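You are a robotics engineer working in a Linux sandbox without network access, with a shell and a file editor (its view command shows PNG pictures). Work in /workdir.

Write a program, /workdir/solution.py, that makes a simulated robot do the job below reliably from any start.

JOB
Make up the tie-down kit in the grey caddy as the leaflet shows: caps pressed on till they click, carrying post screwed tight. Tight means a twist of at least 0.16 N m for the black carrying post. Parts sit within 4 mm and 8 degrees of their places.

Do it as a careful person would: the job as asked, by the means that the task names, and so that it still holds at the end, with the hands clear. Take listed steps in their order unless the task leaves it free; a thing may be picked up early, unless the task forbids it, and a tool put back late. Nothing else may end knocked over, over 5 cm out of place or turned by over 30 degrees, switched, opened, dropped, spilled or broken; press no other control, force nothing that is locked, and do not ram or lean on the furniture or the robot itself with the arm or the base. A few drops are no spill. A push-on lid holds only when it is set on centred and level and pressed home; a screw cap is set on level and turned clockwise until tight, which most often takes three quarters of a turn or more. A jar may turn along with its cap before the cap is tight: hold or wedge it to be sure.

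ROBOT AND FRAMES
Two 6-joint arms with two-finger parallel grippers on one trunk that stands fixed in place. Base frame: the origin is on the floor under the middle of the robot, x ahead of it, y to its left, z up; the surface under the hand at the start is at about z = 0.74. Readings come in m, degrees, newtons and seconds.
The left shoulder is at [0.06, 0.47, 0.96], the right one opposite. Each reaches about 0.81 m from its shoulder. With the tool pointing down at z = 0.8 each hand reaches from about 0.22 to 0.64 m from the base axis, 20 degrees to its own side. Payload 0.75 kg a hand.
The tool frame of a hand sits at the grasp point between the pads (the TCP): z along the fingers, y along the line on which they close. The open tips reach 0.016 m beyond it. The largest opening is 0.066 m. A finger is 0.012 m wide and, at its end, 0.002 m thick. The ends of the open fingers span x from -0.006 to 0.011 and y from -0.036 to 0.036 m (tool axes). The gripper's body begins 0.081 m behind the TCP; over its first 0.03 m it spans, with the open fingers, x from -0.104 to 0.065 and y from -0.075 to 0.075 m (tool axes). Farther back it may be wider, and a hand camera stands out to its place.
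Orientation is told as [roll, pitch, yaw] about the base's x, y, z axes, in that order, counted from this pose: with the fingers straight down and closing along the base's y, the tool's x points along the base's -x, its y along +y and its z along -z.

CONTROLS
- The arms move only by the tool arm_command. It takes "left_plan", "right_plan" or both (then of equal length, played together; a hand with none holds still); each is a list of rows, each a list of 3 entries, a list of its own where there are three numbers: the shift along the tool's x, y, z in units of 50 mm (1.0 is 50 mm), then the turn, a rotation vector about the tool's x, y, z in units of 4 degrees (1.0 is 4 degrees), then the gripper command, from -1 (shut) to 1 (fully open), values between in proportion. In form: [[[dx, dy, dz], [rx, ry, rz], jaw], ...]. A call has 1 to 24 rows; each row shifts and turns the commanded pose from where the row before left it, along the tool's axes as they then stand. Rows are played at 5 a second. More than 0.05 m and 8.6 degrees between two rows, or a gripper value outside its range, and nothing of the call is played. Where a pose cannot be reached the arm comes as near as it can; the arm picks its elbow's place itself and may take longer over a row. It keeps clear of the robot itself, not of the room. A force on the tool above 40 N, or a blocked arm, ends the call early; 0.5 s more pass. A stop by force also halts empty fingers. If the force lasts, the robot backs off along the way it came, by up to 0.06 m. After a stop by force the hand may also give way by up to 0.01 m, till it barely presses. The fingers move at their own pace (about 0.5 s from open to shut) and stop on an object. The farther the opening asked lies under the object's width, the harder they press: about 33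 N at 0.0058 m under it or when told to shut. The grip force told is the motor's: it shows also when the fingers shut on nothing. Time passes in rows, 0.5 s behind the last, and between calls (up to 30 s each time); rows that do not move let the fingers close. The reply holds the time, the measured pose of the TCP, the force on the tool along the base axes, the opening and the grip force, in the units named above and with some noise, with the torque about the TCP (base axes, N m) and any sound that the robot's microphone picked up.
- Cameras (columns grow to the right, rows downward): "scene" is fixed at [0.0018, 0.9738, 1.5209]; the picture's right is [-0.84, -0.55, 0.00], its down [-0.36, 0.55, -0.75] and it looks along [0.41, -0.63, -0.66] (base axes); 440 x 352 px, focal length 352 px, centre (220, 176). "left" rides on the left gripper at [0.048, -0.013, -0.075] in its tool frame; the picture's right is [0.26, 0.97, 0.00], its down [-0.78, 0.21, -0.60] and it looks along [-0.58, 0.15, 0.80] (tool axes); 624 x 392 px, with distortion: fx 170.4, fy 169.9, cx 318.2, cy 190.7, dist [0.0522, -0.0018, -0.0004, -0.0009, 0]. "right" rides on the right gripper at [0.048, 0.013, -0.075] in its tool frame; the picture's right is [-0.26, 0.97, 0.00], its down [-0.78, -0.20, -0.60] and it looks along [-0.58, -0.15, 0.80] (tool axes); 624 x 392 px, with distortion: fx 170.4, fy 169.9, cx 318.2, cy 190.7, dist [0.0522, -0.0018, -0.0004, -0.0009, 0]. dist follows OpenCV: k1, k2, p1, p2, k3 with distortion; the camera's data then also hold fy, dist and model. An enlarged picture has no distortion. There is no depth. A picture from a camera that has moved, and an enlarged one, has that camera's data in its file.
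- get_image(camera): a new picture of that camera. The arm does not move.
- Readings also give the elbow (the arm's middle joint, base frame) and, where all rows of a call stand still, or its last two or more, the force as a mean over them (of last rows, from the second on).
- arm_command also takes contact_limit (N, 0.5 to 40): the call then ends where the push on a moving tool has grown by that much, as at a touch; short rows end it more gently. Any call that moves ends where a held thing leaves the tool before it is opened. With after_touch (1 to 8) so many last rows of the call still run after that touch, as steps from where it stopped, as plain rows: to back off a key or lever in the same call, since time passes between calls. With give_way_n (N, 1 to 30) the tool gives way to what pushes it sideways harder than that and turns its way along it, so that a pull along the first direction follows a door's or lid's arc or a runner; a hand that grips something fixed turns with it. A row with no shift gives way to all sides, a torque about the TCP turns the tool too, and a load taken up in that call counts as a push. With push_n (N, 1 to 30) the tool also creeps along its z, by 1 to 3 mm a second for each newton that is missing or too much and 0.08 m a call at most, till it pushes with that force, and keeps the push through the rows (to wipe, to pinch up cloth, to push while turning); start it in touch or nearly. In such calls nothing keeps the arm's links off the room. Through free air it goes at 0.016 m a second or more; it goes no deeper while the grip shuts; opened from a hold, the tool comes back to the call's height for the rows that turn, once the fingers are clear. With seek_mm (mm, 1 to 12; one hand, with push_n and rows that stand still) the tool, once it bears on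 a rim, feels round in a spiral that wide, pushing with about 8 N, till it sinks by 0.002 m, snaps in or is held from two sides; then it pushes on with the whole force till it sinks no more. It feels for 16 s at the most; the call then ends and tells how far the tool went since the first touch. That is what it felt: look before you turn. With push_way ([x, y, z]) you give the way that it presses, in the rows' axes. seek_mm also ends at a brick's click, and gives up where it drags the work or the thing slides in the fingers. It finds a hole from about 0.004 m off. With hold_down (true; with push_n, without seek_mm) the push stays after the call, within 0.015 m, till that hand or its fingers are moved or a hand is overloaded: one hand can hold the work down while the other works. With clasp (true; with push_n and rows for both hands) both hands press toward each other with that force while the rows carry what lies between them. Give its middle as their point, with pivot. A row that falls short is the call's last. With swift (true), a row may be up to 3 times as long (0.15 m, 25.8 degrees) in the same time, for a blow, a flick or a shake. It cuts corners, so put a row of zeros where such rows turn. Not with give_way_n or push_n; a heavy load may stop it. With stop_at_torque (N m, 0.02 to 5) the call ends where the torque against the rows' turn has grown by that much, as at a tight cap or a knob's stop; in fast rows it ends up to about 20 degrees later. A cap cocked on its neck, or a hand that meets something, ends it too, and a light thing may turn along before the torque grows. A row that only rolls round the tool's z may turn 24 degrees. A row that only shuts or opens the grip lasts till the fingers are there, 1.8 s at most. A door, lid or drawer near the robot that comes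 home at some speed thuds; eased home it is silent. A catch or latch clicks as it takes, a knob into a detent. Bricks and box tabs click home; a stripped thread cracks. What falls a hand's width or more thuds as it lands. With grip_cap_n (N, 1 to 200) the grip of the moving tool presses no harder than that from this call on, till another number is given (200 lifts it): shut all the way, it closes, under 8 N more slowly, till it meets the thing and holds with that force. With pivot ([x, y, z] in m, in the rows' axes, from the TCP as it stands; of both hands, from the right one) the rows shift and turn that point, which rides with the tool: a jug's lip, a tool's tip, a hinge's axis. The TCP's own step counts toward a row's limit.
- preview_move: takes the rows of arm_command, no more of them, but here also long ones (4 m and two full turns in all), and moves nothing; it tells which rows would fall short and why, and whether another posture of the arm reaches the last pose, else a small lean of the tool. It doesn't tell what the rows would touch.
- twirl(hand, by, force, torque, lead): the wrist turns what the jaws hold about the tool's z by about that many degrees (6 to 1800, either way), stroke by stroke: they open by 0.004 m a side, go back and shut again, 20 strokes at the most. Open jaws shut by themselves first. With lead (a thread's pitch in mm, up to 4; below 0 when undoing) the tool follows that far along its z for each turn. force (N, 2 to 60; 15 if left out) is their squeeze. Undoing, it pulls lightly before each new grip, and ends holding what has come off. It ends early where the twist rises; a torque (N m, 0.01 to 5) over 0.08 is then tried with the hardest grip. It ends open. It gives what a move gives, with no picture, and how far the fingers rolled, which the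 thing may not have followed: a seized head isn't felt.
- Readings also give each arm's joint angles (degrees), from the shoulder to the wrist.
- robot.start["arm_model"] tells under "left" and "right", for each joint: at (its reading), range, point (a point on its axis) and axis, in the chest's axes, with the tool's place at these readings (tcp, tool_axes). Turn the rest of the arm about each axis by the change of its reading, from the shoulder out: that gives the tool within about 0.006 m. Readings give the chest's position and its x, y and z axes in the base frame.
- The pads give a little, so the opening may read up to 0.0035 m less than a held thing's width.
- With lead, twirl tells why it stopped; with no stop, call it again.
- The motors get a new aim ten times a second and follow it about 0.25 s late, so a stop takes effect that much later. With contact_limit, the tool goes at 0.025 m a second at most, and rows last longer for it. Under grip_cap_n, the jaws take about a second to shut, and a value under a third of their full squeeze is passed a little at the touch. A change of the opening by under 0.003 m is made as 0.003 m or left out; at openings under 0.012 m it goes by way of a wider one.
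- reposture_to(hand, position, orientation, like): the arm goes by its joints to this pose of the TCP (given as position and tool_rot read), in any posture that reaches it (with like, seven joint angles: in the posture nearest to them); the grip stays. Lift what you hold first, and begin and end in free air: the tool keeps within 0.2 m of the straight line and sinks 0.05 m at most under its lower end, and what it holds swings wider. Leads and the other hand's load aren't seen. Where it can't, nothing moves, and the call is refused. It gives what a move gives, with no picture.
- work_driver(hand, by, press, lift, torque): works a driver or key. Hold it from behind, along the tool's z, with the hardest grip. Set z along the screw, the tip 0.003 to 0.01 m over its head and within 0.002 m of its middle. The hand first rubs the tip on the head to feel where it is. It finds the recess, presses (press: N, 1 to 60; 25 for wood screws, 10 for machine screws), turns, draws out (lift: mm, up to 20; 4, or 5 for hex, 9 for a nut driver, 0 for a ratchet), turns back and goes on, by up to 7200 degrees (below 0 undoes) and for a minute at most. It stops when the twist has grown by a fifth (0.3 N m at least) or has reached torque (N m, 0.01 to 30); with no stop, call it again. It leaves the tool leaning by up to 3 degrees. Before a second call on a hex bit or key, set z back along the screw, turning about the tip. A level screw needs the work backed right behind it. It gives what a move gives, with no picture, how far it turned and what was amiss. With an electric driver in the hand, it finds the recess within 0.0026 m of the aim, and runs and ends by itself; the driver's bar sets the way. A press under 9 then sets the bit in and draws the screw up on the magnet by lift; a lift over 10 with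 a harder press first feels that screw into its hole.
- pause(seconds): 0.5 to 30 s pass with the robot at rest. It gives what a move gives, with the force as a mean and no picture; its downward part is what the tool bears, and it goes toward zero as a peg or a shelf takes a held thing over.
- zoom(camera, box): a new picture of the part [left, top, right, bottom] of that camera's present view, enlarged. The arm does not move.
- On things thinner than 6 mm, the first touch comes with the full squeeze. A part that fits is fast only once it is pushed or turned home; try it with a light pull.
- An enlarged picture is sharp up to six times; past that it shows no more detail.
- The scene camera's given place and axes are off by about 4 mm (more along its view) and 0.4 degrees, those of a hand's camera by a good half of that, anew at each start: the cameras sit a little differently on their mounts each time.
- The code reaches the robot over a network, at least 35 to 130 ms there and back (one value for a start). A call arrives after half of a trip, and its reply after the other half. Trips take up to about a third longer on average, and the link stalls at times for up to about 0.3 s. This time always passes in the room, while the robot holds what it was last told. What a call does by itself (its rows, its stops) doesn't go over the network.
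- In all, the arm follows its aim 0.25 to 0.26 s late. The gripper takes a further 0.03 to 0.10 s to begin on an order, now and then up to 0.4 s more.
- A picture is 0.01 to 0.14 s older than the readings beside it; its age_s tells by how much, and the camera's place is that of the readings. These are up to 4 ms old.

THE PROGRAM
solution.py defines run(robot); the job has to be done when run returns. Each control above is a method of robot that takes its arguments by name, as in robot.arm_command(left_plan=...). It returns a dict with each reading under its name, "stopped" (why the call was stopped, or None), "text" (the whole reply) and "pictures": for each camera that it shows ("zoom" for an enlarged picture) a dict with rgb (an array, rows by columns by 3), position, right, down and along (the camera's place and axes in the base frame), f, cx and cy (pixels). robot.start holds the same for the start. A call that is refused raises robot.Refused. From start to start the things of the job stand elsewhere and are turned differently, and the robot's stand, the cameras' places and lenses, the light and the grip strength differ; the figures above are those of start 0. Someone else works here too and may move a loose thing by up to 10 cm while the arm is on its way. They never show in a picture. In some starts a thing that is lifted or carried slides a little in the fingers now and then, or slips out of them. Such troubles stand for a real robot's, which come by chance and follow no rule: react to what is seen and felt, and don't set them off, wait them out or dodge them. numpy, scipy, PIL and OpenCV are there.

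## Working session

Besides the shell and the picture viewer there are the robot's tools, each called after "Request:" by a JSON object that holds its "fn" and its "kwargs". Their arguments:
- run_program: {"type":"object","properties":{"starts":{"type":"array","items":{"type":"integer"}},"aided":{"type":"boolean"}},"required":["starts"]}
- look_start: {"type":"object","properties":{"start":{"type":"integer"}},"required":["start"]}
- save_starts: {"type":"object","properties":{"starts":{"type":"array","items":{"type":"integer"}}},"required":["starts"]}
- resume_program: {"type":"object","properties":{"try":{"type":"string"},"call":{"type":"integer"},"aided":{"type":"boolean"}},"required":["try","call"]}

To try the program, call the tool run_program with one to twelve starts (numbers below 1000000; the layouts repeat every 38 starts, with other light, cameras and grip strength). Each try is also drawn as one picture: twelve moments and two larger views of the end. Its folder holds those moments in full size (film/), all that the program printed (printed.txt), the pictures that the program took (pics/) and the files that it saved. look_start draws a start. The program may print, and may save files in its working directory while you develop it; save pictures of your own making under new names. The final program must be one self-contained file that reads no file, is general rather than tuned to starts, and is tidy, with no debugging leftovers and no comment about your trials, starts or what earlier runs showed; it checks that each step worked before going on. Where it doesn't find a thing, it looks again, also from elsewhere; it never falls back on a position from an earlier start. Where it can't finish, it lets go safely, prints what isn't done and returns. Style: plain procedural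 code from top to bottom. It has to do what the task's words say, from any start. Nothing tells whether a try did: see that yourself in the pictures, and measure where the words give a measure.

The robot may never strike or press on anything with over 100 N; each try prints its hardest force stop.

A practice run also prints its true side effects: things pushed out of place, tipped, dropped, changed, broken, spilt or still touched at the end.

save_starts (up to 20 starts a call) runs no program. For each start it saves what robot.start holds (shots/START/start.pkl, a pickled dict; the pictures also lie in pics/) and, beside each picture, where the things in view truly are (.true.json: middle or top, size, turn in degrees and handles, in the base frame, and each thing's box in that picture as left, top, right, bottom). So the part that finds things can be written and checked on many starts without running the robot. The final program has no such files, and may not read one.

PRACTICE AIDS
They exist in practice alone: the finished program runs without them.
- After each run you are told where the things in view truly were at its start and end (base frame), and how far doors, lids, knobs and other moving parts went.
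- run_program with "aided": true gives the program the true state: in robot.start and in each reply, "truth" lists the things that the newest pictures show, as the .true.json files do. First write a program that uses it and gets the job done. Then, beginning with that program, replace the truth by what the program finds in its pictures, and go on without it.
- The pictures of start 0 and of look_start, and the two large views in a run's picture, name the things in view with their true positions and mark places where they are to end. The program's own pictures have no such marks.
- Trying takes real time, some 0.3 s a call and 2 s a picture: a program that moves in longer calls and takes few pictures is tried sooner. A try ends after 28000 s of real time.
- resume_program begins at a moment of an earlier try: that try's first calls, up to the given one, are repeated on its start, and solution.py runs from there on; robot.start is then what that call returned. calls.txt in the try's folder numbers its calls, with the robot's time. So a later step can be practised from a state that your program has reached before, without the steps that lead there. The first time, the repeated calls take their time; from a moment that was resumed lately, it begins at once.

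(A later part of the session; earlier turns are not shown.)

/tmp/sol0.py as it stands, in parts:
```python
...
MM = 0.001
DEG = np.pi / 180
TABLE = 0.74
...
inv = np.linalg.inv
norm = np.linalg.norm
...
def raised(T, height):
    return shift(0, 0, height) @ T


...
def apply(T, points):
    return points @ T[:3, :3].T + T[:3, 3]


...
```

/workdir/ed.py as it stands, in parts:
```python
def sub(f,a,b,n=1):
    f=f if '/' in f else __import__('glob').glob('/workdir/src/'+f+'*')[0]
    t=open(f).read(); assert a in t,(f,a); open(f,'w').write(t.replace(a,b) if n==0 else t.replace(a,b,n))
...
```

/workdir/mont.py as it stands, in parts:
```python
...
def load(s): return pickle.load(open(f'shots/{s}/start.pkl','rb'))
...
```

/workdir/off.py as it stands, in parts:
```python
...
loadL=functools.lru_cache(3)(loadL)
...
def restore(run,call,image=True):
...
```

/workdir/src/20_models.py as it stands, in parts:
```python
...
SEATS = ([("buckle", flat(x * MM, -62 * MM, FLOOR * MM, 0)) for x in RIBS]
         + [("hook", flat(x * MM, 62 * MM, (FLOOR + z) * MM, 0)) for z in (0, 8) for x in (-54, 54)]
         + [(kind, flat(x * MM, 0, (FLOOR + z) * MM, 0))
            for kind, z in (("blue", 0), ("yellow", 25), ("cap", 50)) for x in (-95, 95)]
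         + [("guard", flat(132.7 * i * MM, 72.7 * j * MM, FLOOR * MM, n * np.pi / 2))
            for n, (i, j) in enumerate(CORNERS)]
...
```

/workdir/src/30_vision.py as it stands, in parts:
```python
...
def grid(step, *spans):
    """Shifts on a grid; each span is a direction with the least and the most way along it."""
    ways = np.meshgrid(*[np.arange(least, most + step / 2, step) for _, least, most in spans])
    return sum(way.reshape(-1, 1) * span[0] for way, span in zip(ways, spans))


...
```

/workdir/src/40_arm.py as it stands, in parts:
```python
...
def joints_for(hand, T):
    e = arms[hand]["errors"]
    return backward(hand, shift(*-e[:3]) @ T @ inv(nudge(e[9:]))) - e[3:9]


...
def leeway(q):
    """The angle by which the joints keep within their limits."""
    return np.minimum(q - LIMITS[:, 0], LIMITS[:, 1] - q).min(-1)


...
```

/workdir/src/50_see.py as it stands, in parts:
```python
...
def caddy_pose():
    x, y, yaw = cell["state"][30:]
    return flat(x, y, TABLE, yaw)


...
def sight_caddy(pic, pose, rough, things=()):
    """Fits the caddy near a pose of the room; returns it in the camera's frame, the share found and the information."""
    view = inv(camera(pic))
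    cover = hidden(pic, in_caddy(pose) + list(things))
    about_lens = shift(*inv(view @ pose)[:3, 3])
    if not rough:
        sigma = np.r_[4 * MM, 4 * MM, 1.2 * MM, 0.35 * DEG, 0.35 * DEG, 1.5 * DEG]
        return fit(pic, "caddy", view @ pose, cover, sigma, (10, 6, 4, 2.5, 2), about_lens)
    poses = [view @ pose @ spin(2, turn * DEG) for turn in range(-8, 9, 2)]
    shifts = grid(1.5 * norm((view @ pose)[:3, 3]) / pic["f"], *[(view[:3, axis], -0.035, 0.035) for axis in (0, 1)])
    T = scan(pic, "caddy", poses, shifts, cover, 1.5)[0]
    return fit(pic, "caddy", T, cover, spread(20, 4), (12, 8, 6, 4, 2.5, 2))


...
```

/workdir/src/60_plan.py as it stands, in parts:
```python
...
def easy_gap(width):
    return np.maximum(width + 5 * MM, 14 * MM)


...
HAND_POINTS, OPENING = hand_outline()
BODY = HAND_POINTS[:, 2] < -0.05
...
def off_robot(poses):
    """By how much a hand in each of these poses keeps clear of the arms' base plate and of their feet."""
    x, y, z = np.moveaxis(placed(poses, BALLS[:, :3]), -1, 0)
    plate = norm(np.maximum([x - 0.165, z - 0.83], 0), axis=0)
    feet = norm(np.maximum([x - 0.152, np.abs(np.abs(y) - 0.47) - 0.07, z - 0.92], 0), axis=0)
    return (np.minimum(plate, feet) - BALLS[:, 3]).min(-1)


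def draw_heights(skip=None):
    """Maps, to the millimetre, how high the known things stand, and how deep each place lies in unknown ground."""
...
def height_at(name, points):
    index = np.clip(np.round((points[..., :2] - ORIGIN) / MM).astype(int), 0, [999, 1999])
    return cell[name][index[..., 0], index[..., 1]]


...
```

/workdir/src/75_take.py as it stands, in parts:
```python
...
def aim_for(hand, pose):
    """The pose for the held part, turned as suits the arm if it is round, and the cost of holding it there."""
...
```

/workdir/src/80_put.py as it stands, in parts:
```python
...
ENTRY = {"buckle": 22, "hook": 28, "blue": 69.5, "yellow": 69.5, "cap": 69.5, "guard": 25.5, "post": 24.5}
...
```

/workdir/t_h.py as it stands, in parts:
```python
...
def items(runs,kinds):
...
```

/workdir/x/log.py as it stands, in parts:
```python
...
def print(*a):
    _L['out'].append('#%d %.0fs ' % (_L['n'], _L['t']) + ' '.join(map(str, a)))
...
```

```bash
cd /workdir && cat src/75_take.py src/80_put.py src/90_run.py
```

```text
# ---------------------------------------------------------------- taking and setting down

def grip(hand, kind, pose, grasp):
    """Shuts the fingers on a thing at a measured pose."""
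    arm, goal = arms[hand], pose @ grasp["pose"]
    cell["handled"] = True
    top = TABLE + RIM * MM if kind == "caddy" else apply(pose, POINTS[kind])[:, 2].max()
    over = top - apply(goal, TIP)[:, 2].min()
    move(hand, raised(goal, over + 12 * MM), wide_gap(grasp["width"]))
    align(hand, raised(goal, over + 3 * MM), 1.5 * MM)
    lower(hand, goal)
    stay(hand, 3, 0.0)
    if abs(arm["gap"] + 1 * MM - grasp["width"]) > grasp["play"] or arm["gap"] < 1 * MM:
        stay(hand, 2, wide_gap(grasp["width"]))
        raise Trouble(f"the grip missed the {kind}")
    held = inv(grasp["pose"] @ nudge(offset(goal, tool(hand)) * [1, 0, 1, 0, 1, 0]))
    arm["load"] = {"kind": kind, "held": held, "taken": held, "width": arm["gap"] + 1 * MM, "gap": arm["gap"],
                   "pinch": shift(*PINCH) @ spin(1, np.arctan2(-goal[2, 0], -goal[2, 2]))}


def take(part, seat):
    """Picks a part up for the next leg of its way. Returns the hand and where the leg ends, as plan does."""
    kind, looker = part["kind"], None
    for looks in range(6):
        cell["last seen"] = part["pose"]
        cost, hand, grasp, stop = plan(part, seat, 0.25 * looks ** 2)
        if cost >= BLOCKED:
            break
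        if looker == hand and poised(hand, part["pose"] @ grasp["pose"]):
            forget(part)
            cell["misses"] += [part] * bool(part["stray"])
            grip(hand, kind, pose, grasp)
            move(hand, raised(pose @ grasp["pose"], 0.016), step=0.01)
            return hand, stop
        clear_way_for(hand)
        draw_heights()
        travel(hand, lookout(part["pose"] @ grasp["pose"]), OPEN)
        stay(hand)
        looker, pose = hand, inspect(hand, part)
        if pose is None:
            break
    forget(part)
    cell["misses"].append(part)
    raise Trouble(f"no way to take the {kind} to its place" if cost >= BLOCKED else f"the {kind} isn't where it was")


def holding(hand):
    load = arms[hand]["load"]
    return bool(load) and arms[hand]["gap"] > max(load["gap"] - 4 * MM, load["gap"] / 2)


def load_pose(hand):
    return tool(hand) @ arms[hand]["load"]["held"]


def refit_load(pic):
    """Refits the held part's pose in the fingers; where it doesn't show as it was taken, it has slid or swung there."""
    arm, load = arms[pic["hand"]], pic["load"]
    kind = "lever" if load["kind"] == "buckle" else load["kind"]
    pinch, usual = inv(arm["mount"]) @ load["pinch"], inv(arm["mount"]) @ load["taken"]
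    cover = hidden(pic, with_load=False)

    def refit(start, mm, degrees):
        sigma = np.r_[1.8 * MM, 0.7 * MM, mm * MM, 0.8 * DEG, degrees * DEG, 0.8 * DEG]
        T, found, _ = fit(pic, kind, start, screened(pic, kind, start), sigma, (8, 5, 3.5, 2.5, 2), inv(start) @ pinch)
        shown, due = (len(edges(pic, PATTERNS[kind], pose, cover)[0]) + 1 for pose in (T, usual))
        slid = offset(pinch, T @ inv(usual) @ pinch) * [1, 0, 1, 0, 1, 0]
        return found * min(1, 1.2 * shown / due) - norm(slid / spread(100, 200)), T, slid

    found, T, _ = refit(usual, 0.5, 0.5)
    if found < 0.75:
        poses = pinch @ spin(1, np.arange(-36, 37, 4) * DEG) @ inv(pinch) @ usual
        shifts = grid(1 * MM, (pinch[:3, 0], -10 * MM, 10 * MM), (pinch[:3, 2], -8 * MM, 14 * MM))
        starts = scan(pic, kind, poses, shifts, cover, 2.5)[:4] + [T]
        better, moved, slid = max((refit(start, 1.8, 2.5) for start in starts), key=lambda result: result[0])
        if better > max(found + 0.15, 0.45):
            T, load["taken"] = moved, load["pinch"] @ nudge(slid) @ inv(load["pinch"]) @ load["taken"]
    load["held"] = arm["mount"] @ T
    return found


def look_at_load(hand):
    """A picture of the held part, by which its pose in the fingers is renewed."""
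    load = arms[hand]["load"]
    stay(hand)
    if not holding(hand):
        raise Trouble(f"the {load['kind']} has left the fingers")
    pic = look(hand, centre(load["kind"], load_pose(hand)), 1.7)
    refit_load(pic)
    return pic


def aim_for(hand, pose):
    """The pose for the held part, turned as suits the arm if it is round, and the cost of holding it there."""
    load = arms[hand]["load"]
    poses = pose @ TURNS[load["kind"]]
    tools = poses @ inv(load["held"])
    cost = costs(hand, raised(tools, 3 * MM), easy_gap(load["width"]))
    best = (cost + 0.15 * np.abs(joints_for(hand, tools)[:, 5] - arms[hand]["q"][5])).argmin()
    return poses[best], cost[best]


def let_go(hand, rise):
    load = arms[hand]["load"]
    arms[hand]["load"] = None
    stay(hand, 3, easy_gap(load["width"]))
    move(hand, raised(tool(hand), rise), step=0.01)


def set_down(hand, stop):
    """Puts the held part on the table; returns it as a loose part."""
    load = arms[hand]["load"]
    kind = load["kind"]
    draw_heights()
    pose = aim_for(hand, stop)[0]
    travel(hand, raised(pose, 0.016) @ inv(load["held"]))
    look_at_load(hand)
    if not can_be_at(hand, pose @ inv(load["held"])):
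        raise Trouble(f"the {kind} has swung in the fingers")
    move(hand, raised(pose, 0.012) @ inv(load["held"]))
    lower(hand, raised(pose, -1.5 * MM) @ inv(load["held"]))
    if load_pose(hand)[2, 3] > pose[2, 3] + 9 * MM and not load.get("blocked"):
        load["blocked"] = True
        raise Trouble(f"something is in the {kind}'s way")
    cell.update({"last seen": pose, "at seat": False})
    let_go(hand, 0.04)
    if lean_of(kind, pose) > TIPPING[kind] * DEG:
        raise Trouble(f"the {kind} isn't upright yet")
    loose.append({"kind": kind, "pose": laid_flat(kind, pose), "score": 1.0, "stray": False})
    return loose[-1]


def put_aside(hand):
    """Sets the held part down on the bare table, where that is easiest."""
    load = arms[hand]["load"]
    draw_heights()
    stop = best_stop(load["kind"], [(0.0, hand, {"pose": inv(load["held"]), "width": load["width"]})], tool(hand)[:3, 3])[3]
    if stop is None:
        raise Trouble(f"there is no room to set the {load['kind']} down")
    set_down(hand, stop)

# ---------------------------------------------------------------- putting parts in

ENTRY = {"buckle": 22, "hook": 28, "blue": 69.5, "yellow": 69.5, "cap": 69.5, "guard": 25.5, "post": 24.5}
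FASTENED = ("cap", "post")
PROUD = {"cap": 5 * MM, "post": 7 * MM}
PROBES = ((0, 0), (-2.2, 0), (2.2, 0), (0, -1.8), (0, 1.8), (0, 0))
REACH = {"post": 0.575, "cap": 0.615}


def caddy_in(pic, things=()):
    """The caddy's pose as this hand finds it from here; None if it isn't about where it was."""
    for rough, enough, mm, degrees in ((False, 0.55, 1.5, 0.5), (True, 0.65, 15, 4), (False, 0.42, 0, 0)):
        T, found, info = sight_caddy(pic, caddy_pose(), rough, things)
        if found > enough:
            doubt_caddy(mm, degrees)
            if learn(pic, T, info):
                T = sight_caddy(pic, caddy_pose(), False, things)[0] if rough else T
                draw_heights()
                return camera(pic) @ T
    return None


def caddy_below(hand):
    """Measures both the held part and the caddy under it."""
    caddy = caddy_in(look_at_load(hand))
    if caddy is None:
        raise Trouble("the caddy isn't where it was")
    return caddy


def beyond_reach(caddy):
    """By how much a seat lies too far from the shoulders; caps and post need a hand that is about upright."""
    return max(min(norm((caddy @ seat)[:2, 3] - shoulder(hand)[:2]) for hand in HANDS) - REACH.get(kind, 0.7)
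               for kind, seat in SEATS[len(seated):])


def in_the_way(caddy):
    """How many loose parts the caddy would touch at this pose."""
    return sum((np.abs(apply(inv(caddy) @ part["pose"], POINTS[part["kind"]])[:, :2]) < [0.175, 0.115]).all(1).any()
               for part in loose)


def draw_caddy_near(urgent):
    """Slides a caddy that stands too far off nearer by its wall; unless that is urgent, only where the way is free."""
    caddy = caddy_pose()
    if beyond_reach(caddy) <= 0:
        return
    slides = [shift(*r * spin(2, a)[:3, 0]) for r in np.arange(0.015, 0.2, 0.01) for a in np.arange(90, 271, 10) * DEG]
    slides = [slide for slide in slides if beyond_reach(slide @ caddy) < -0.005]
    slide = min(slides, key=lambda slide: norm(slide[:2, 3]) + 0.03 * in_the_way(slide @ caddy))
    if in_the_way(slide @ caddy) and not urgent:
        return
    draw_heights()
    way = slide[:2, 3] / norm(slide[:2, 3])
    levers = np.array([(caddy @ grasp["pose"])[:2, 3] - caddy[:2, 3] for grasp in GRASPS["caddy"]])
    skew = 40 * np.abs(levers @ [-way[1], way[0]]) - 10 * levers @ way
    hand, grasp = chosen("caddy", grasp_costs("caddy", [caddy], wide_gap)[0] + skew[:, None])
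    clear_way_for(hand)
    travel(hand, raised(caddy @ grasp["pose"], 0.08), OPEN)
    stay(hand)
    seen = caddy_in(look(hand, caddy[:3, 3], 1.2))
    if seen is None or apart(seen, caddy) > 0.02:
        raise Trouble("the caddy isn't where it was")
    grip(hand, "caddy", seen, grasp)
    try:
        move(hand, slide @ tool(hand), step=0.006)
    finally:
        let_go(hand, 0.04)
    find_caddy(hand)


def misfit(kind, pose, seat):
    """How far a part is from its seat: sideways, upward, and by what angle."""
    d = offset(seat, pose)
    lean = np.arccos(min(1, seat[:3, 2] @ pose[:3, 2]))
    return norm(d[:2]), d[2], lean if kind in ROUND + ("post",) else norm(d[3:])


def insert(hand, seat):
    """Lowers the held part onto its seat, by what the hand's camera shows. Returns with the part still held.

    Where it is blocked though the hand was on the spot, the next try is made a little to one side.
    """
    load = arms[hand]["load"]
    kind, caddy = load["kind"], caddy_pose()
    entry, foot = ENTRY[kind] * MM - seat[2, 3], POINTS[kind][POINTS[kind][:, 2] < 0.6 * MM]
    draw_heights()
    pose, cost = aim_for(hand, caddy @ seat)
    seat = inv(caddy) @ pose

    def over(height):
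        across = tool(hand)[:3, 1]
        x, y, _ = np.array(probes[0]) * MM @ [np.cross(across, [0, 0, 1]), across]
        goal = shift(x, y, height) @ caddy @ seat @ inv(load["held"])
        if cost >= BLOCKED or not can_be_at(hand, goal):
            raise Trouble(f"the {kind} can't be brought to its seat as it is held")
        return goal

    cell.update({"heard": "", "at seat": True})
    probes = list(PROBES)
    travel(hand, over(entry + 0.014))
    for _ in PROBES:
        for _ in range(4):
            caddy = caddy_below(hand)
            if apart(tool(hand), over(0)) < 4 * MM:
                break
            move(hand, over(entry + 0.012))
        align(hand, over(entry + 0.003), 0.9 * MM)
        lower(hand, over(1 * MM))
        if "snap" in cell["heard"]:
            return
        on_the_spot = apart(tool(hand), over(0)) < 1.5 * MM
        caddy = caddy_below(hand)
        aside, above, angle = misfit(kind, load_pose(hand), caddy @ seat)
        heights = apply(inv(caddy @ seat) @ load_pose(hand), foot)[:, 2]
        print(f"{kind}: {aside / MM:.1f} mm aside, {above / MM:.1f} mm above, {angle / DEG:.1f} degrees off its seat")
        guided = above < entry - 3 * MM if kind in FASTENED else above < 5 * MM or heights.max() < min(entry - 7 * MM, 12 * MM)
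        if guided and aside < 4.5 * MM and angle < 12 * DEG:
            return
        probes = probes[int(on_the_spot):]
        move(hand, raised(tool(hand), entry + 0.012 - heights.min()), step=0.01)
    raise Trouble(f"the {kind} didn't go onto its seat")


def on_seat(hand, kind, seat, proud=0.0):
    """The pose of a part that has been let go, if it is on its seat or stands no more than proud above; else None."""
    stay(hand, 2, max(arms[hand]["asked"], 0.05))
    place = centre(kind, caddy_pose() @ seat)
    pic = look(hand, place, np.clip(norm(place - (tool(hand) @ arms[hand]["mount"])[:3, 3]) / 0.085, 1.7, 3))
    caddy = caddy_in(pic, [(kind, caddy_pose() @ seat)])
    if caddy is None:
        raise Trouble("the caddy isn't where it was")
    T = inv(camera(pic)) @ raised(caddy @ seat, proud / 2)
    sigma = np.r_[2 * MM, 2 * MM, 2 * MM + proud / 3, 2 * DEG, 2 * DEG, 4 * DEG]
    T, found, _ = max((fit(pic, kind, start, screened(pic, kind, start), sigma, (10, 6, 4, 2.5, 2))
                       for start in T @ spin(2, np.array([0, 15, 30] if kind == "post" else [0]) * DEG)), key=lambda result: result[1])
    aside, above, angle = misfit(kind, camera(pic) @ T, caddy @ seat)
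    print(f"   let go: found {found:.2f} {aside / MM:.1f} mm aside, {above / MM:.1f} mm above, {angle / DEG:.1f} degrees")
    enough, slack = {"guard": (0.4, 2.5 * MM), "hook": (0.7, 0)}.get(kind, (0.58, 0))
    if found < enough:
        return None
    sits = aside < 3.6 * MM and -3.3 * MM - slack < above < 3.4 * MM + slack + proud and angle < 7 * DEG + 10 * (slack + proud)
    return camera(pic) @ T if sits else None


def click_on(hand, seat):
    """Presses a cap that sits loose on its spindle home, with the shut fingertips and the hand as upright as can be."""
    for _ in range(3):
        if "snap" in cell["heard"]:
            return
        cap = on_seat(hand, "cap", seat, PROUD["cap"])
        if cap is None:
            raise Trouble("the cap doesn't sit on its spindle")
        poses = cap @ TURNS["cap"][:, None] @ [grasp["pose"] for grasp in grasps(0, 0, 20, 16, (0,), 0, 0.0, range(0, 30, 4))]
        cost = costs(hand, raised(poses, 0.004), 0.0) + 30 * (1 + poses[..., 2, 2])
        touch = poses.reshape(-1, 4, 4)[cost.argmin()]
        tips = apply(touch, TIP)
        touch = shift(*apply(cap, np.array([0, 0, 0.016])) - tips[tips[:, 2] < tips[:, 2].min() + 1.5 * MM].mean(0)) @ touch
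        travel(hand, raised(touch, 0.02), 0.0)
        align(hand, raised(touch, 0.007), 1.5 * MM)
        lower(hand, touch)
        bear_down(hand, touch)
        move(hand, raised(touch, 0.03), step=0.012)
    if "snap" not in cell["heard"]:
        raise Trouble("the cap didn't click")


def tighten(hand):
    """Turns on in small steps; returns whether the twist has come to about twice the 0.16 N m that count as tight."""
    twists = []
    while len(twists) < 20 and max(twists, default=0) < 0.42:
        wind(hand, 1, 1.5 * DEG)
        twists.append(arms[hand]["twist"])
    return twists[-1] >= 0.42 or np.mean(twists[-3:]) > 0.28


def screw_on(hand):
    """Turns the post that stands on its stud clockwise till it is tight, pressing down so that the caddy stays."""
    arm, place, tight = arms[hand], tool(hand)[:3, 3], False
    for stroke in range(1, 12):
        while arm["q"][5] < 130 * DEG and not tight:
            free = wind(hand, min(24, int((140 - arm["q"][5] / DEG) / 3.5)), 3.5 * DEG, stop_at_torque=0.15)
            tight = (not free or arm["twist"] > 0.2) and tighten(hand)
        resync(hand)
        if tight:
            return
        stay(hand, 2, wide_gap(arm["load"]["width"]))
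        roll(hand, -165 * DEG, 8 * DEG)
        move(hand, raised(shift(*place - tool(hand)[:3, 3]), -min(stroke * 1.1, 6) * MM) @ tool(hand))
        stay(hand, 3, 0.0)
        if not holding(hand):
            break
    raise Trouble("the post didn't get tight")


def grip_on_seat(kind, seat):
    """Takes hold again of a part that was left at its seat, by touch if it doesn't show well; returns the hand."""
    draw_heights()
    cost = grasp_costs(kind, [caddy_pose() @ seat], wide_gap)[0]
    cost[:, [not grasp["final"] for grasp in GRASPS[kind]]] = BLOCKED
    hand, grasp = chosen(kind, cost)
    if cost.min() >= BLOCKED:
        raise Trouble(f"the {kind}'s seat is out of reach")
    clear_way_for(hand)
    travel(hand, raised(caddy_pose() @ seat @ grasp["pose"], 0.05), OPEN)
    seen = on_seat(hand, kind, seat, PROUD.get(kind, 0.0))
    if seen is None and kind == "post":
        raise Trouble("the post doesn't stand on its stud")
    pose = raised(caddy_pose() @ seat, 2.5 * MM)
    grip(hand, kind, pose if seen is None else shift(*(seen - pose)[:3, 3]) @ pose, grasp)
    return hand

# ---------------------------------------------------------------- the job

def begin(robot):
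    cell.clear()
    cell.update(robot=robot, heard="", misses=[], fallen=set(), state=np.zeros(33),
                covariance=np.diag(np.r_[ERROR_SPREAD, ERROR_SPREAD, 0, 0, 0] ** 2))
    loose.clear()
    seated.clear()
    take_readings(robot.start)
    for n, hand in enumerate(HANDS):
        arm, lens = arms[hand], robot.start["pictures"][hand]
        mount = inv(forward(hand, arm["q"])) @ given_pose(lens)
        arm.update({"errors": cell["state"][15 * n:15 * n + 15], "lens": lens, "given mount": mount, "mount": mount.copy(),
                    "lag": np.zeros((2, 6)), "asked": OPEN, "load": None, "parked": False, "tips": []})
        resync(hand)
        move(hand, raised(tool(hand), max(0, 1.0 - tool(hand)[2, 3])))


def fetch(kind, seat):
    """Gets a part of this kind into a hand that can put it on the seat, a fallen one first; returns that hand."""
    if cell["at seat"] and kind not in FASTENED and not any(part["kind"] == kind and part["stray"] for part in loose):
        cell["at seat"] = False
        hand = grip_on_seat(kind, seat)
        move(hand, raised(tool(hand), ENTRY[kind] * MM - seat[2, 3] + 0.012), step=0.01)
        put_aside(hand)
    if not any(part["kind"] == kind for part in loose):
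        find_stray(survey(), kind, cell["last seen"])
    parts = [part for part in loose if part["kind"] == kind]
    if not parts:
        raise Trouble(f"no {kind} is in sight")
    part = min(parts, key=lambda part: min(plan(part, seat)[0], BLOCKED) - 5 * part["score"] - 50 * part["stray"])
    for _ in range(7):
        hand, stop = take(part, seat)
        if stop is None:
            return hand
        part = set_down(hand, stop)
    raise Trouble(f"the {kind} didn't get near enough to its seat")


def bring(kind, seat, urgent):
    """Brings a part of this kind onto its seat; returns the hand, which still holds it."""
    hand = next((hand for hand in HANDS if holding(hand)), None)
    if not hand:
        draw_caddy_near(urgent or kind in FASTENED)
        hand = fetch(kind, seat)
    insert(hand, seat)
    return hand


def finish(hand, kind, seat):
    """Fastens a part that is on its seat where the leaflet asks for it, lets it go and checks that it sits well."""
    cell["last seen"] = caddy_pose() @ seat
    if kind == "post" and not holding(hand):
        hand = grip_on_seat(kind, seat)
    try:
        if kind == "post":
            screw_on(hand)
    finally:
        if arms[hand]["load"]:
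            let_go(hand, 0.04)
    if kind == "cap":
        click_on(hand, seat)
    if on_seat(hand, kind, seat) is None:
        raise Trouble(f"the {kind} doesn't sit on its seat")


def recover(kind, seat):
    """After a failed step, draws the hand up and looks what has changed. Returns the hand if the part is on its seat."""
    hand = min(HANDS, key=lambda hand: arms[hand]["parked"])
    arm, caddy = arms[hand], caddy_pose()
    resync(hand)
    if arm["load"]:
        cell["last seen"] = load_pose(hand)
    if not holding(hand):
        arm["load"] = None
        stay(hand, 2, min(OPEN, max(arm["asked"], arm["gap"] + 0.008)))
    move(hand, raised(tool(hand), np.clip(TABLE + 0.13 - tool(hand)[2, 3], 0.02, 0.08)), step=0.015)
    place = centre(kind, cell["last seen"])
    pics = look_near(hand, place)
    if sum(map(learn_from, pics)) > 1:
        find_caddy(hand)
    if arm["load"]:
        note_parts(pics)
        if norm(offset(caddy, caddy_pose()) / spread(10, 3)) < 1:
            put_aside(hand)
        return None
    if norm((place - centre(kind, caddy @ seat))[:2]) < 0.06:
        look_near(hand, centre(kind, caddy_pose() @ seat), 1)
        if on_seat(hand, kind, seat, PROUD.get(kind, 0.0)) is not None:
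            return hand
    if cell["handled"]:
        cell["fallen"].add(kind)
        find_stray(pics, kind, cell["last seen"])
    note_parts(pics)
    return None


def fit_in(kind, seat):
    """Does one step of the leaflet, trying again where it fails; returns whether it is done."""
    cell.update({"handled": False, "at seat": False})
    for attempt in range(12):
        try:
            hand = recover(kind, seat) if attempt else None
            finish(hand or bring(kind, seat, attempt > 1), kind, seat)
            seated.append((kind, seat))
            return True
        except (Trouble, cell["robot"].Refused) as trouble:
            print(trouble)
    return False


def withdraw():
    """Sets down what is still held and takes both hands clear."""
    for hand in HANDS:
        with suppress(Trouble, cell["robot"].Refused):
            if holding(hand):
                put_aside(hand)
        with suppress(Trouble, cell["robot"].Refused):
            park(hand)


def run(robot):
    begin(robot)
    for _ in range(3):
        with suppress(Trouble, robot.Refused):
            survey()
            cell["last seen"] = caddy_pose()
            break
    for kind, seat in SEATS:
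        if "last seen" not in cell or not fit_in(kind, seat):
            break
    withdraw()
    left = [kind for kind, _ in SEATS[len(seated):]]
    print("Not done: " + ", ".join(left) if left else "The kit is made up.")
```

```bash
cd /workdir && cat ed.py off.py tr.py build.py x/log.py; ls runs | tail -15
```

```text
def sub(f,a,b,n=1):
    f=f if '/' in f else __import__('glob').glob('/workdir/src/'+f+'*')[0]
    t=open(f).read(); assert a in t,(f,a); open(f,'w').write(t.replace(a,b) if n==0 else t.replace(a,b,n))
def func(f,name,new):
    import re
    f=f if '/' in f else __import__('glob').glob('/workdir/src/'+f+'*')[0]
    t=open(f).read(); m=re.search(r'^def %s\(.*?(?=^\S|\Z)'%name,t,re.S|re.M) ; 
    m=re.search(r'^def %s\(.*?\n(?=\n\n\S|\Z)'%name,t,re.S|re.M); assert m,name
    open(f,'w').write(t[:m.start()]+new.strip('\n')+'\n'+t[m.end():] if new else t[:m.start()]+t[m.end()+2:])
exec(open('/workdir/vl.py').read().split("if __name__")[0])
import copy,functools,time
loadL=functools.lru_cache(3)(loadL)
NAME={'hook':'hook','blue strap':'blue','yellow':'yellow','cap':'cap','guard':'guard','buckle':'buckle','post':'post','caddy':'caddy'}
def restore(run,call,image=True):
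    L=loadL(run); call=min(L['pics'],key=lambda c:abs(c-call)); P=copy.deepcopy(L['pics'][call]); h=P['hand']
    if 'given mount' not in arms['left']: setup(0)
    cell.update(state=P['state'],covariance=P['cov'].astype(float),bare=L['bare'].copy(),table=L['table'],heard='',misses=[],fallen=set()); cell['was bare']=L['bare'].copy()
    for k,hh in enumerate(HANDS):
        last=[p for p in L['pics'].values() if p['hand']==hh][-1]
        arms[hh].update(errors=cell['state'][15*k:15*k+15],mat=last['mat'],mount=last['mount'],load=None,q=last['q'])
    arms[h].update(q=P['q'],gap=P['gap'],load=P['load']); loose[:]=P['loose']; seated[:]=P['seated']
    if not image: return P
    p=picof(run,L,call); p.update(hand=h,q=P['q'],gap=P['gap'],load=P['load'],P=P,call=call)
    return p
def truths(p):
    return [([v for k,v in NAME.items() if k in t['name']][0],np.array(t['centre']),t['yaw'],t['tilt']) for t in (p.get('truth') or []) if any(k in t['name'] for k in NAME)]
def calls_by(run,name): return [c for c,P in loadL(run)['pics'].items() if name in P['by']]
# tr.py RUN...: only the troubles
import sys,re,subprocess
for run in sys.argv[1:]:
    items=subprocess.run(['python3','lg.py',run,'-q'],capture_output=True,text=True).stdout.strip().split(' | ')
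    out=[]
    for s in items:
        m=re.match(r'\d+ (\w+): (\S+)a (\S+)z (\S+)d',s)
        if m and float(m[2])<2.5 and float(m[3])<(8 if m[1]=='post' else 4) and float(m[4])<4 or re.match(r"\d+ ! \{'heard': 'snap'\}|\d+ survey|.*torque grew",s): continue
        m=re.match(r'\d+ ok\? (\S+) (\S+)a (\S+)z (\S+)d',s)
        if m and float(m[1])>.55 and float(m[2])<2.6 and abs(float(m[3]))<3 and float(m[4])<5: continue
        out.append(s[:90])
    print(run,' | '.join(out),'\n')
#!/usr/bin/env python3
"""build.py [extra.py ...]: solution.py = src/*.py (+ extras for development)"""
import glob,sys
t='\n'.join(open(f).read().rstrip('\n')+'\n' for f in sorted(glob.glob('/workdir/src/*.py'))+sys.argv[1:])
open('/workdir/solution.py','w').write(t); compile(t,'solution.py','exec'); print(len(t.splitlines()),'lines')

# ======================== development harness
import pickle, traceback, builtins, time as _time
np.set_printoptions(precision=1, suppress=True, linewidth=200)
_L = dict(calls=[], fits=[], lag=[], n=0, npic=0, t=0, truth=[], out=[])
def print(*a):
    _L['out'].append('#%d %.0fs ' % (_L['n'], _L['t']) + ' '.join(map(str, a)))
class _Rec:
    def __init__(s, r): s.r = r; s.start = r.start; s.Refused = r.Refused
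    def __getattr__(s, name):
        def f(**k):
            r = getattr(s.r, name)(**k); _L['n'] += 1; _L['t'] = r.get('t', _L['t'])
            if name != 'zoom': _L['last'] = r
            if 'truth' in r: _L['truth'] = r['truth']
            for p in r['pictures'].values(): p['call'] = _L['n']; p['truth'] = r.get('truth')
            _L['calls'].append((name, k, dict(r, pictures={c: {a: b for a, b in p.items() if a != 'rgb'} for c, p in r['pictures'].items()})))
            extra = [x for x in r if not x.startswith(('left', 'right', 'chest')) and x not in ('t', 'text', 'stopped', 'pictures', 'truth')]
            extra = [x for x in extra if x != 'stops so far']
            if name not in ('zoom', 'preview_move') and (extra or r['stopped']): 'force on the tool changed' in str(r['stopped']) and not r.get('heard') or print('   !', name, {x[:60]: str(r[x])[:150] for x in extra if x != 'stops so far'} or '', r['stopped'] if not extra else '')
            return r
        return f
_fit = fit
def fit(pic, kind, T, cover, sigma, *a, **k):
    res = _fit(pic, kind, T, cover, sigma, *a, **k)
    shape = k.get('pattern') or PATTERNS[kind]
    _L['fits'].append(dict(call=pic.get('call'), kind=kind, T0=T, T=res[0], found=float(res[1]), info=res[2], hand=pic['hand'], q=pic['q'], gap=pic['gap'], C=camera(pic),
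                           mount=arms[pic['hand']]['mount'], u=edges(pic, shape, res[0], cover)[1].astype(np.float32), truth=pic.get('truth'), by=traceback.extract_stack(limit=2)[0].name, sigma=sigma, args=a, cover=cv2.imencode('.png', cover)[1]))
    return res
_follow = follow
def follow(hand, path, *a, **k):
    q0 = arms[hand]['q']; r = _follow(hand, path, *a, **k)
    _L['lag'].append(dict(h=hand, call=_L['n'], q0=q0, before=path[-2] if len(path) > 1 else q0, goal=path[-1], q=arms[hand]['q'], aim=arms[hand]['aim'], F=_L['last'][hand + '_force'], opt=k, load=bool(arms[hand]['load']), by=traceback.extract_stack(limit=3)[0].name))
    return r
_plan = plan
def plan(part, seat, *a):
    r = _plan(part, seat, *a)
    if traceback.extract_stack(limit=2)[0].name == 'take' and r[2]:
        G = part['pose'] @ r[2]['pose']
        print('  plan', part['kind'], centre(part['kind'], part['pose']) / MM, 'STRAY' * bool(part['stray']), 'cost %.1f' % r[0], r[1], 'w%d' % round(r[2]['width'] / MM), 'tilt %.0f' % (np.arccos(-G[2, 2] * .9999) / DEG), 'stop', None if r[3] is None else r[3][:2, 3] / MM)
    return r
_survey = survey
def survey():
    r = _survey()
    print('survey', cell['state'][30:] / [MM, MM, DEG], ' '.join('%s(%.0f,%.0f|%.2f)' % (p['kind'], *centre(p['kind'], p['pose'])[:2] / MM, p['score']) for p in sorted(loose, key=lambda p: p['kind'])))
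    cv2.imwrite('map%d.png' % _L['n'], (cell['bare'] * 120 + cell['table'] * 100).astype(np.uint8))
    for h in HANDS: print('  ', h, arms[h]['errors'] / np.r_[MM, MM, MM, [DEG] * 6, spread(1, 1)], (arms[h]['mount'] - arms[h]['given mount'])[:3, 3] / MM)
    return r
_ta = tumbled_at
def tumbled_at(pics, place, kind, before):
    s, P = _ta(pics, place, kind, before); c = centre(kind, P)
    tr = [(t['centre'], t['yaw'], t['tilt']) for p in pics[:1] for t in p.get('truth') or [] if kind in t['name'] and norm(np.array(t['centre']) - c) < .04]
    print('  stray?', kind, '%.2f' % s, c / MM, 'lean %.0f' % (np.arccos(P[2, 2] * .9999) / DEG), 'in' if over_caddy(c) else 'out', tr[:1])
    return s, P
_lal = look_at_load
def look_at_load(hand, *a):
    h0 = arms[hand]['load']['held']; n = len(_L['fits']); pic = _lal(hand, *a); P = shift(*PINCH)
    d = offset(P, arms[hand]['load']['held'] @ inv(h0) @ P) / spread(1, 1); f = [round(x['found'], 2) for x in _L['fits'][n:]]
    _L.setdefault('held', []).append((_L['n'], arms[hand]['load']['kind'], d, f))
    if norm(d[:3]) > 2.5 or norm(d[3:]) > 4 or max(f) < .5: print('   held moved', d, f)
    return pic
import copy
_look = look
def look(hand, point=None, zoom=1.0):
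    pic = _look(hand, point, zoom); a = arms[hand]
    _L.setdefault('pics', {})[_L['n']] = copy.deepcopy(dict(hand=hand, q=pic['q'], gap=pic['gap'], load=pic['load'], mount=a['mount'], mat=a.get('mat'), state=cell['state'], cov=cell['covariance'].astype(np.float32), point=point, zoom=zoom,
        seated=seated, loose=loose, last=cell.get('last seen'), by=[f.name for f in traceback.extract_stack(limit=4)[:3]], part=_L.get('part')))
    return pic
_inspect = inspect
def inspect(hand, part):
    _L['part'] = copy.deepcopy(part); r = _inspect(hand, part); _L['part'] = None; return r
_run = run
def run(robot):
    t0 = _time.time(); robot = _Rec(robot)
    try: globals().get('trial', _run)(robot)
    except Exception: print(traceback.format_exc())
    _L.update(final=_L['truth'], nseated=len(seated), caddy=caddy_pose(), bare=cell.get('bare'), table=cell.get('table'))
    open('out.txt', 'w').write('\n'.join(_L['out']))
    pickle.dump(_L, open('L.pkl', 'wb'))
    builtins.print('seated', len(seated), 'real s', round(_time.time() - t0), (_L['out'] or [''])[-1][-60:].replace('\n', ' '))
026_start90
026_start91
026_start97
027_start4
027_start5
028_start103
028_start104
028_start105
028_start106
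028_start107
028_start108
028_start109
028_start80
028_start93
028_start97
```

```bash
cd /workdir && cat t55.py t53.py t27.py cr.py vf.py st.py
```

```text
# finish cost by distance from the shoulder and yaw
exec(open('off.py').read())
np.set_printoptions(precision=1,suppress=True,linewidth=200)
restore('028_start93',690,False); loose.clear(); cell['bare'][:]=True
for kind,n in (('buckle',0),('buckle',3),('hook',6),('hook',7),('blue',8),('yellow',10),('cap',12),('guard',14),('guard',15),('guard',16),('guard',17),('post',18)):
    seated[:]=SEATS[:n]; seat=SEATS[n][1]; out=[]
    for r in (.55,.58,.61,.63,.65,.67,.69):
        cs=[]
        for yaw in (-100,-90,-80,80,90,100,180,0):
            P=shoulder('left')[:2]+r*np.array([np.cos(-40*DEG),np.sin(-40*DEG)])
            c=P-(spin(2,yaw*DEG)@seat)[:2,3]; cell['state'][30:]=*c,yaw*DEG; draw_heights()
            f=grasp_costs(kind,[caddy_pose()@seat],easy_gap)[0].min(-1); f[:,[not g['final'] for g in GRASPS[kind]]]=BLOCKED
            cs.append(min(f[0].min(),99))
        out.append('%.2f: %.1f/%.0f'%(r,np.median(cs),max(cs)))
    print(kind,n,' | '.join(out))
# replan the first loose part of a kind at a call: t53.py run:call kind
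exec(open('off.py').read())
np.set_printoptions(precision=0,suppress=True,linewidth=200)
for a in sys.argv[2:]:
    run,c=a.split(':'); restore(run,int(c),False); kind=sys.argv[1]
    seat=[s for k,s in SEATS[len(seated):] if k==kind][0]
    for part in [p for p in loose if p['kind']==kind]:
        t0=time.time(); r=plan(part,seat); G=part['pose']@r[2]['pose'] if r[2] else np.eye(4)
        print(a,centre(kind,part['pose'])/MM,'cost %.1f'%r[0],r[1],'tilt %.0f'%(np.arccos(-G[2,2]*.9999)/DEG),G[:3,3]/MM,'clear %.0f'%(off_robot(G)/MM),None if r[3] is None else (r[3][:3,3]/MM,r[3][2,2].round(2)),'%.1fs'%(time.time()-t0))
exec(open('off.py').read())
ims=[]
for a in sys.argv[1:]:
    run,c=a.split(':'); p=restore(run,int(c)); im=p['rgb'][...,::-1].copy(); cv2.putText(im,f"{run[9:]}:{p['call']}",(3,14),0,.5,(0,255,255),1)
    for y in np.arange(-.3,.7,.1):
        for x in (.15,.18):
            u=pixels(p,apply(inv(camera(p)),np.array([x,y,TABLE]))); 
            if abs(u).max()<2000: cv2.circle(im,tuple(u.astype(int)),2,(0,0,255) if x<.17 else (255,0,255),-1)
    ims.append(im)
tile(ims,2)
# cr.py run:call ... : crops round the point looked at
exec(open('off.py').read())
ims=[]; R=int(os.environ.get('R',120))
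for a in sys.argv[1:]:
    run,c=a.split(':'); p=restore(run,int(c)); P=p['P']; us=[]
    X=P['point'] if P['point'] is not None else P['last'][:3,3]
    u=np.clip(pixels(p,apply(inv(camera(p)),np.array(X))).astype(int),[R,R],[624-R,388-R])
    for k in dict.fromkeys(f['kind'] for f in loadL(run)['fits'] if f['call']==p['call']):
        us.append(max([f for f in loadL(run)['fits'] if f['call']==p['call'] and f['kind']==k],key=lambda f:f['found'])['u'][::2])
    if P['part'] and not us: us=[edges(p,(SOLIDS[P['part']['kind']],marks(1)),inv(camera(p))@P['part']['pose'],blank(p))[1][::2]]
    im=draw(p,[] if os.environ.get('RAW') else us)[u[1]-R:u[1]+R,u[0]-R:u[0]+R].copy(); cv2.putText(im,f"{run[9:]}:{p['call']} {P['by'][-1][:8]}",(3,14),0,.45,(0,255,255),1); ims.append(im)
tile(ims,1500//(2*R))
# verify end states from the tool's printed truth (runs/*/L.pkl 'final' or a pasted line): vf.py PREFIX..
exec(open('off.py').read())
import glob,re,collections
np.set_printoptions(precision=1,suppress=True,linewidth=200)
def check(things):
    cad=[t for t in things if 'caddy' in t[0]][0]; out=[]
    parts=[([v for k,v in NAME.items() if k in t[0]][0],np.array(t[1]),t[2]) for t in things if 'caddy' not in t[0] and any(k in t[0] for k in NAME)]
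    best=None
    for dy in np.arange(-.5,.51,.1):
        C=flat(*cad[1][:2],TABLE,(cad[2]+dy)*DEG); r=[]
        for kind,c,yaw in parts:
            x=apply(inv(C),c); s=min([s for k,s in SEATS if k==kind],key=lambda s:norm(centre(kind,s)-x))
            a=0 if kind in ROUND+('post',) else wrap((yaw-cad[2]-dy+180*(kind=='guard'))*DEG-np.arctan2(s[1,0],s[0,0]))/DEG
            r.append((kind,s[:3,:3].T@(x-centre(kind,s))/MM,a))
        v=sum(min(norm(d[:2]),5)**2 for _,d,_ in r)
        if best is None or v<best[0]: best=v,r
    return best[1]
if __name__=='__main__':
  S=collections.defaultdict(list)
  for pre in sys.argv[1:]:
    for d in sorted(glob.glob('runs/'+pre+'*')):
        L=loadL(os.path.basename(d)); T=[(t['name'],t['centre'],t['yaw']) for t in L['final']]
        if L['nseated']<18 or not any('caddy' in t[0] for t in T): continue
        r=check(T)
        for k,dd,a in r: S[k].append(np.r_[dd,a])
        print(d[5:],len(r),'worst %.1f mm %.0f deg'%(max(norm(dd) for _,dd,_ in r),max(abs(a) for *_,a in r)),end=' | ')
  print()
  for k,v in S.items(): v=np.array(v); print(k,len(v),'median',np.median(v,0),'mean',np.clip(v,-5,5).mean(0),'5%',np.percentile(v,5,0),'95%',np.percentile(v,95,0))
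# outcomes by kind and grasp width: st.py PREFIX..
import sys,glob,re,collections
S=collections.defaultdict(list)
for pre in sys.argv[1:]:
  for f in sorted(glob.glob('runs/%s*/out.txt'%pre)):
    cur=None; run=f.split('/')[1][9:]
    for l in open(f):
        m=re.search(r'#(\d+) .*plan (\w+) .* (left|right) w(\d+) tilt (\d+) stop (None)?',l)
        if m:
            cur=[m.group(2),m.group(4),m.group(3)[0],int(m.group(5)),run+':'+m.group(1),0,0] if m.group(6) else None; continue
        m=re.search(r's (\w+): ([\d.]+) mm aside, ([-\d.]+) mm above, ([\d.]+) deg',l)
        if m and cur:
            if cur[5]==0: S[cur[0],cur[1]].append(cur)
            cur[5]+=1
        if cur and re.search(r"doesn't sit|didn't go|can't be",l): cur[6]=1; cur=None
for k,v in sorted(S.items()):
    print(k,len(v),'tries',dict(sorted(collections.Counter(c[5] for c in v).items())),'failed',sum(c[6] for c in v),[(c[4],c[2],c[3],c[5],c[6]) for c in v if c[5]>1 or c[6]][:14])
```

```bash
cd /workdir && cp -r src src_bak6 && cat > e.py <<'EOF'
from ed import *
sub('50','''    shifts = grid(1.5 * norm((view @ pose)[:3, 3]) / pic["f"], *[(view[:3, axis], -0.035, 0.035) for axis in (0, 1)])
''','''    step = max(1 * MM, 1.5 * norm((view @ pose)[:3, 3]) / pic["f"])
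    shifts = grid(step, *[(view[:3, axis], -0.035, 0.035) for axis in (0, 1)])
''')
sub('80','REACH.get(kind, 0.7)','REACH.get(kind, 0.665)')
EOF
PYTHONPATH=. python3 e.py; grep -n "can't be brought" -B6 runs/028_start97/out.txt runs/028_start106/out.txt runs/028_start108/out.txt runs/028_start109/out.txt | cut -c1-200
```

```text
runs/028_start97/out.txt-18-#234 361s   plan buckle [ 452.  -208.6  747. ]  cost 2.6 right w34 tilt 28 stop None
runs/028_start97/out.txt-19-#251 387s buckle: 0.6 mm aside, -1.8 mm above, 0.9 degrees off its seat
runs/028_start97/out.txt-20-#255 392s    let go: found 0.86 1.2 mm aside, -1.3 mm above, 1.5 degrees
runs/028_start97/out.txt-21-#255 392s   plan buckle [ 626.2 -224.6  747. ]  cost 4.2 right w34 tilt 20 stop [296.  64.]
runs/028_start97/out.txt-22-#259 402s   plan buckle [ 623.6 -222.3  747. ]  cost 4.5 right w46 tilt 20 stop None
runs/028_start97/out.txt-23-#263 410s   plan buckle [ 624.5 -223.2  747. ]  cost 4.2 right w46 tilt 20 stop None
runs/028_start97/out.txt:24:#268 419s the buckle can't be brought to its seat as it is held
--
runs/028_start106/out.txt-19-#216 339s   plan buckle [336.   8. 747.]  cost 0.1 left w34 tilt 1 stop None
runs/028_start106/out.txt-20-#224 355s   plan buckle [335.1   5.4 747. ]  cost 0.1 left w34 tilt 1 stop None
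runs/028_start106/out.txt-21-#238 374s buckle: 0.1 mm aside, 0.5 mm above, 0.3 degrees off its seat
runs/028_start106/out.txt-22-#242 379s    let go: found 0.78 0.9 mm aside, -1.1 mm above, 0.6 degrees
runs/028_start106/out.txt-23-#242 379s   plan buckle [243.8 -27.5 747. ]  cost 4.1 left w46 tilt 20 stop None
runs/028_start106/out.txt-24-#246 388s   plan buckle [243.6 -28.6 747. ]  cost 4.2 left w46 tilt 20 stop None
runs/028_start106/out.txt:25:#251 398s the buckle can't be brought to its seat as it is held
--
runs/028_start108/out.txt-42-#379 642s hook: 0.5 mm aside, 2.0 mm above, 0.7 degrees off its seat
runs/028_start108/out.txt-43-#383 647s    let go: found 0.93 0.7 mm aside, 1.6 mm above, 2.6 degrees
runs/028_start108/out.txt-44-#383 647s   plan hook [581.9  44.8 743.9]  cost 4.5 left w44 tilt 35 stop None
runs/028_start108/out.txt-45-#388 661s   plan hook [581.9  44.1 744. ]  cost 4.6 left w44 tilt 35 stop None
runs/028_start108/out.txt-46-#404 683s    held moved [-0.   0.2 -1.3  5.  10.8  0.6] [0.05, 0.75, 0.23, 0.51, 0.55, 0.08]
runs/028_start108/out.txt-47-#404 683s hook: 7.9 mm aside, 6.7 mm above, 11.6 degrees off its seat
runs/028_start108/out.txt:48:#407 687s the hook can't be brought to its seat as it is held
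--
runs/028_start109/out.txt-87-#642 1003s    ! arm_command {'heard': 'snap'} 
runs/028_start109/out.txt-88-#645 1006s    let go: found 0.87 0.7 mm aside, 0.9 mm above, 0.0 degrees
runs/028_start109/out.txt-89-#645 1006s   plan guard [379.5 407.1 762.5]  cost 1.1 left w4 tilt 20 stop None
runs/028_start109/out.txt-90-#649 1013s   plan guard [385.9 439.2 762.5]  cost 3.9 left w4 tilt 35 stop None
runs/028_start109/out.txt-91-#653 1021s   plan guard [385.2 439.8 762.5]  cost 3.6 left w4 tilt 35 stop None
runs/028_start109/out.txt-92-#672 1049s guard: 4.5 mm aside, 19.7 mm above, 1.9 degrees off its seat
runs/028_start109/out.txt:93:#675 1052s the guard can't be brought to its seat as it is held
```

```bash
cd /workdir && cat > t56.py <<'EOF'
# why can't be brought: t56.py run:call (a picture taken while holding)
exec(open('off.py').read())
np.set_printoptions(precision=1,suppress=True,linewidth=200)
for a in sys.argv[1:]:
    run,c=a.split(':'); L=loadL(run); c=int(c)
    cs=[k for k,P in L['pics'].items() if P['load'] and abs(k-c)<25]; k=min(cs,key=lambda k:abs(k-c))
    P=restore(run,k,False); hand=P['hand']; load=P['load']; kind=load['kind']; seat=SEATS[len(seated)][1]
    draw_heights(); pose,cost=aim_for(hand,caddy_pose()@seat)
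    print(a,k,kind,'cost %.1f'%cost, 'width %.1f'%(load['width']/MM))
    for h in (ENTRY[kind]*MM-seat[2,3]+.014,0.003,0.001,0):
        T=raised(pose,h)@inv(load['held']); body=apply(T,HAND_POINTS[BODY]); X=apply(T,HAND_POINTS+OPENING*easy_gap(load['width']))
        over=X[:,2]-TABLE-BODY*.006-height_at('heights',X)
        print('  h %.0f robot %.1f body %.1f leeway %.1f  nearest %.1f'%(h/MM,off_robot(T)/MM,(body[:,2]-TABLE-height_at('heights',body)).min()/MM,leeway(joints_for(hand,T))/DEG,over.min()/MM),HAND_POINTS[over.argmin()]/MM,apply(inv(caddy_pose()),X[over.argmin()])/MM,'y-level %.2f'%T[2,1],joints_for(hand,T)/DEG)
EOF
(ulimit -v 3000000; timeout 500 python3 t56.py 028_start97:268 028_start106:251 028_start108:407 028_start109:675)
```

```text
028_start97:268 274 buckle cost 101.9 width 46.4
  h 28 robot 160.3 body 63.3 leeway 12.7  nearest 23.7 [13.2  7.6  3. ] [ 77.4 -95.3  49.1] y-level -0.00 [ 50.9  56.6  51.4  16.1  60.2 -58.9]
  h 3 robot 156.3 body 38.3 leeway 10.3  nearest -1.3 [13.2  7.6  3. ] [ 77.4 -95.3  24.1] y-level -0.00 [ 50.9  59.   51.6  16.6  57.7 -59.9]
  h 1 robot 156.2 body 36.3 leeway 10.1  nearest -3.3 [13.2  7.6  3. ] [ 77.4 -95.3  22.1] y-level -0.00 [ 50.9  59.2  51.6  16.6  57.5 -60. ]
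  h 0 robot 156.1 body 35.3 leeway 10.0  nearest -4.3 [13.2  7.6  3. ] [ 77.4 -95.3  21.1] y-level -0.00 [ 50.9  59.3  51.6  16.6  57.4 -60. ]
028_start106:251 257 buckle cost 101.1 width 46.5
  h 28 robot 148.1 body 70.4 leeway 25.8  nearest 22.3 [-8.  -7.6  3. ] [ 78.9 -95.3  47.7] y-level 0.00 [-47.9  43.5  77.9  16.5  73.2  39.5]
  h 3 robot 144.2 body 45.4 leeway 23.0  nearest -2.7 [-8.  -7.6  3. ] [ 78.9 -95.3  22.7] y-level 0.00 [-47.9  46.3  78.   16.7  70.4  38.7]
  h 1 robot 144.0 body 43.4 leeway 22.8  nearest -4.7 [-8.  -7.6  3. ] [ 78.9 -95.3  20.7] y-level 0.00 [-47.9  46.5  78.   16.7  70.2  38.7]
  h 0 robot 144.0 body 42.4 leeway 22.7  nearest -5.7 [-8.  -7.6  3. ] [ 78.9 -95.3  19.7] y-level 0.00 [-47.9  46.6  78.   16.7  70.1  38.6]
028_start108:407 407 hook cost 100.0 width 43.0
  h 26 robot 214.3 body 38.9 leeway -5.5  nearest 32.4 [10. -2. 16.] [88.5 37.9 40.4] y-level 0.06 [-23.9  35.5 105.6 -85.5  30.4 124.3]
  h 3 robot 212.9 body 15.9 leeway -10.6  nearest 9.4 [10. -2. 16.] [88.5 37.9 17.4] y-level 0.06 [-23.9  38.9 105.1 -90.6  30.4 130.2]
  h 1 robot 212.9 body 13.9 leeway -11.0  nearest 7.4 [10. -2. 16.] [88.5 37.9 15.4] y-level 0.06 [-23.9  39.2 105.  -91.   30.4 130.6]
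  h 0 robot 212.9 body 12.9 leeway -11.2  nearest 6.4 [10. -2. 16.] [88.5 37.9 14.4] y-level 0.06 [-23.9  39.3 105.  -91.2  30.4 130.9]
028_start109:675 675 guard cost 100.0 width 4.7
  h 32 robot 376.5 body 76.6 leeway 0.9  nearest 41.3 [-4. -0. 16.] [126.   98.   66.7] y-level 0.01 [-16.8  68.4  27.2 -37.   77.2 -98.3]
  h 3 robot 373.3 body 48.1 leeway -1.4  nearest 12.8 [-4. -0. 16.] [126.   98.   38.2] y-level 0.01 [-16.8  70.7  28.  -37.4  74.6 -96.5]
  h 1 robot 373.2 body 46.1 leeway -1.6  nearest 10.8 [-4. -0. 16.] [126.   98.   36.2] y-level 0.01 [-16.8  70.9  27.9 -37.5  74.5 -96.3]
  h 0 robot 373.1 body 45.1 leeway -1.7  nearest 9.8 [-4. -0. 16.] [126.   98.   35.2] y-level 0.01 [-16.8  71.   27.9 -37.5  74.4 -96.3]
```

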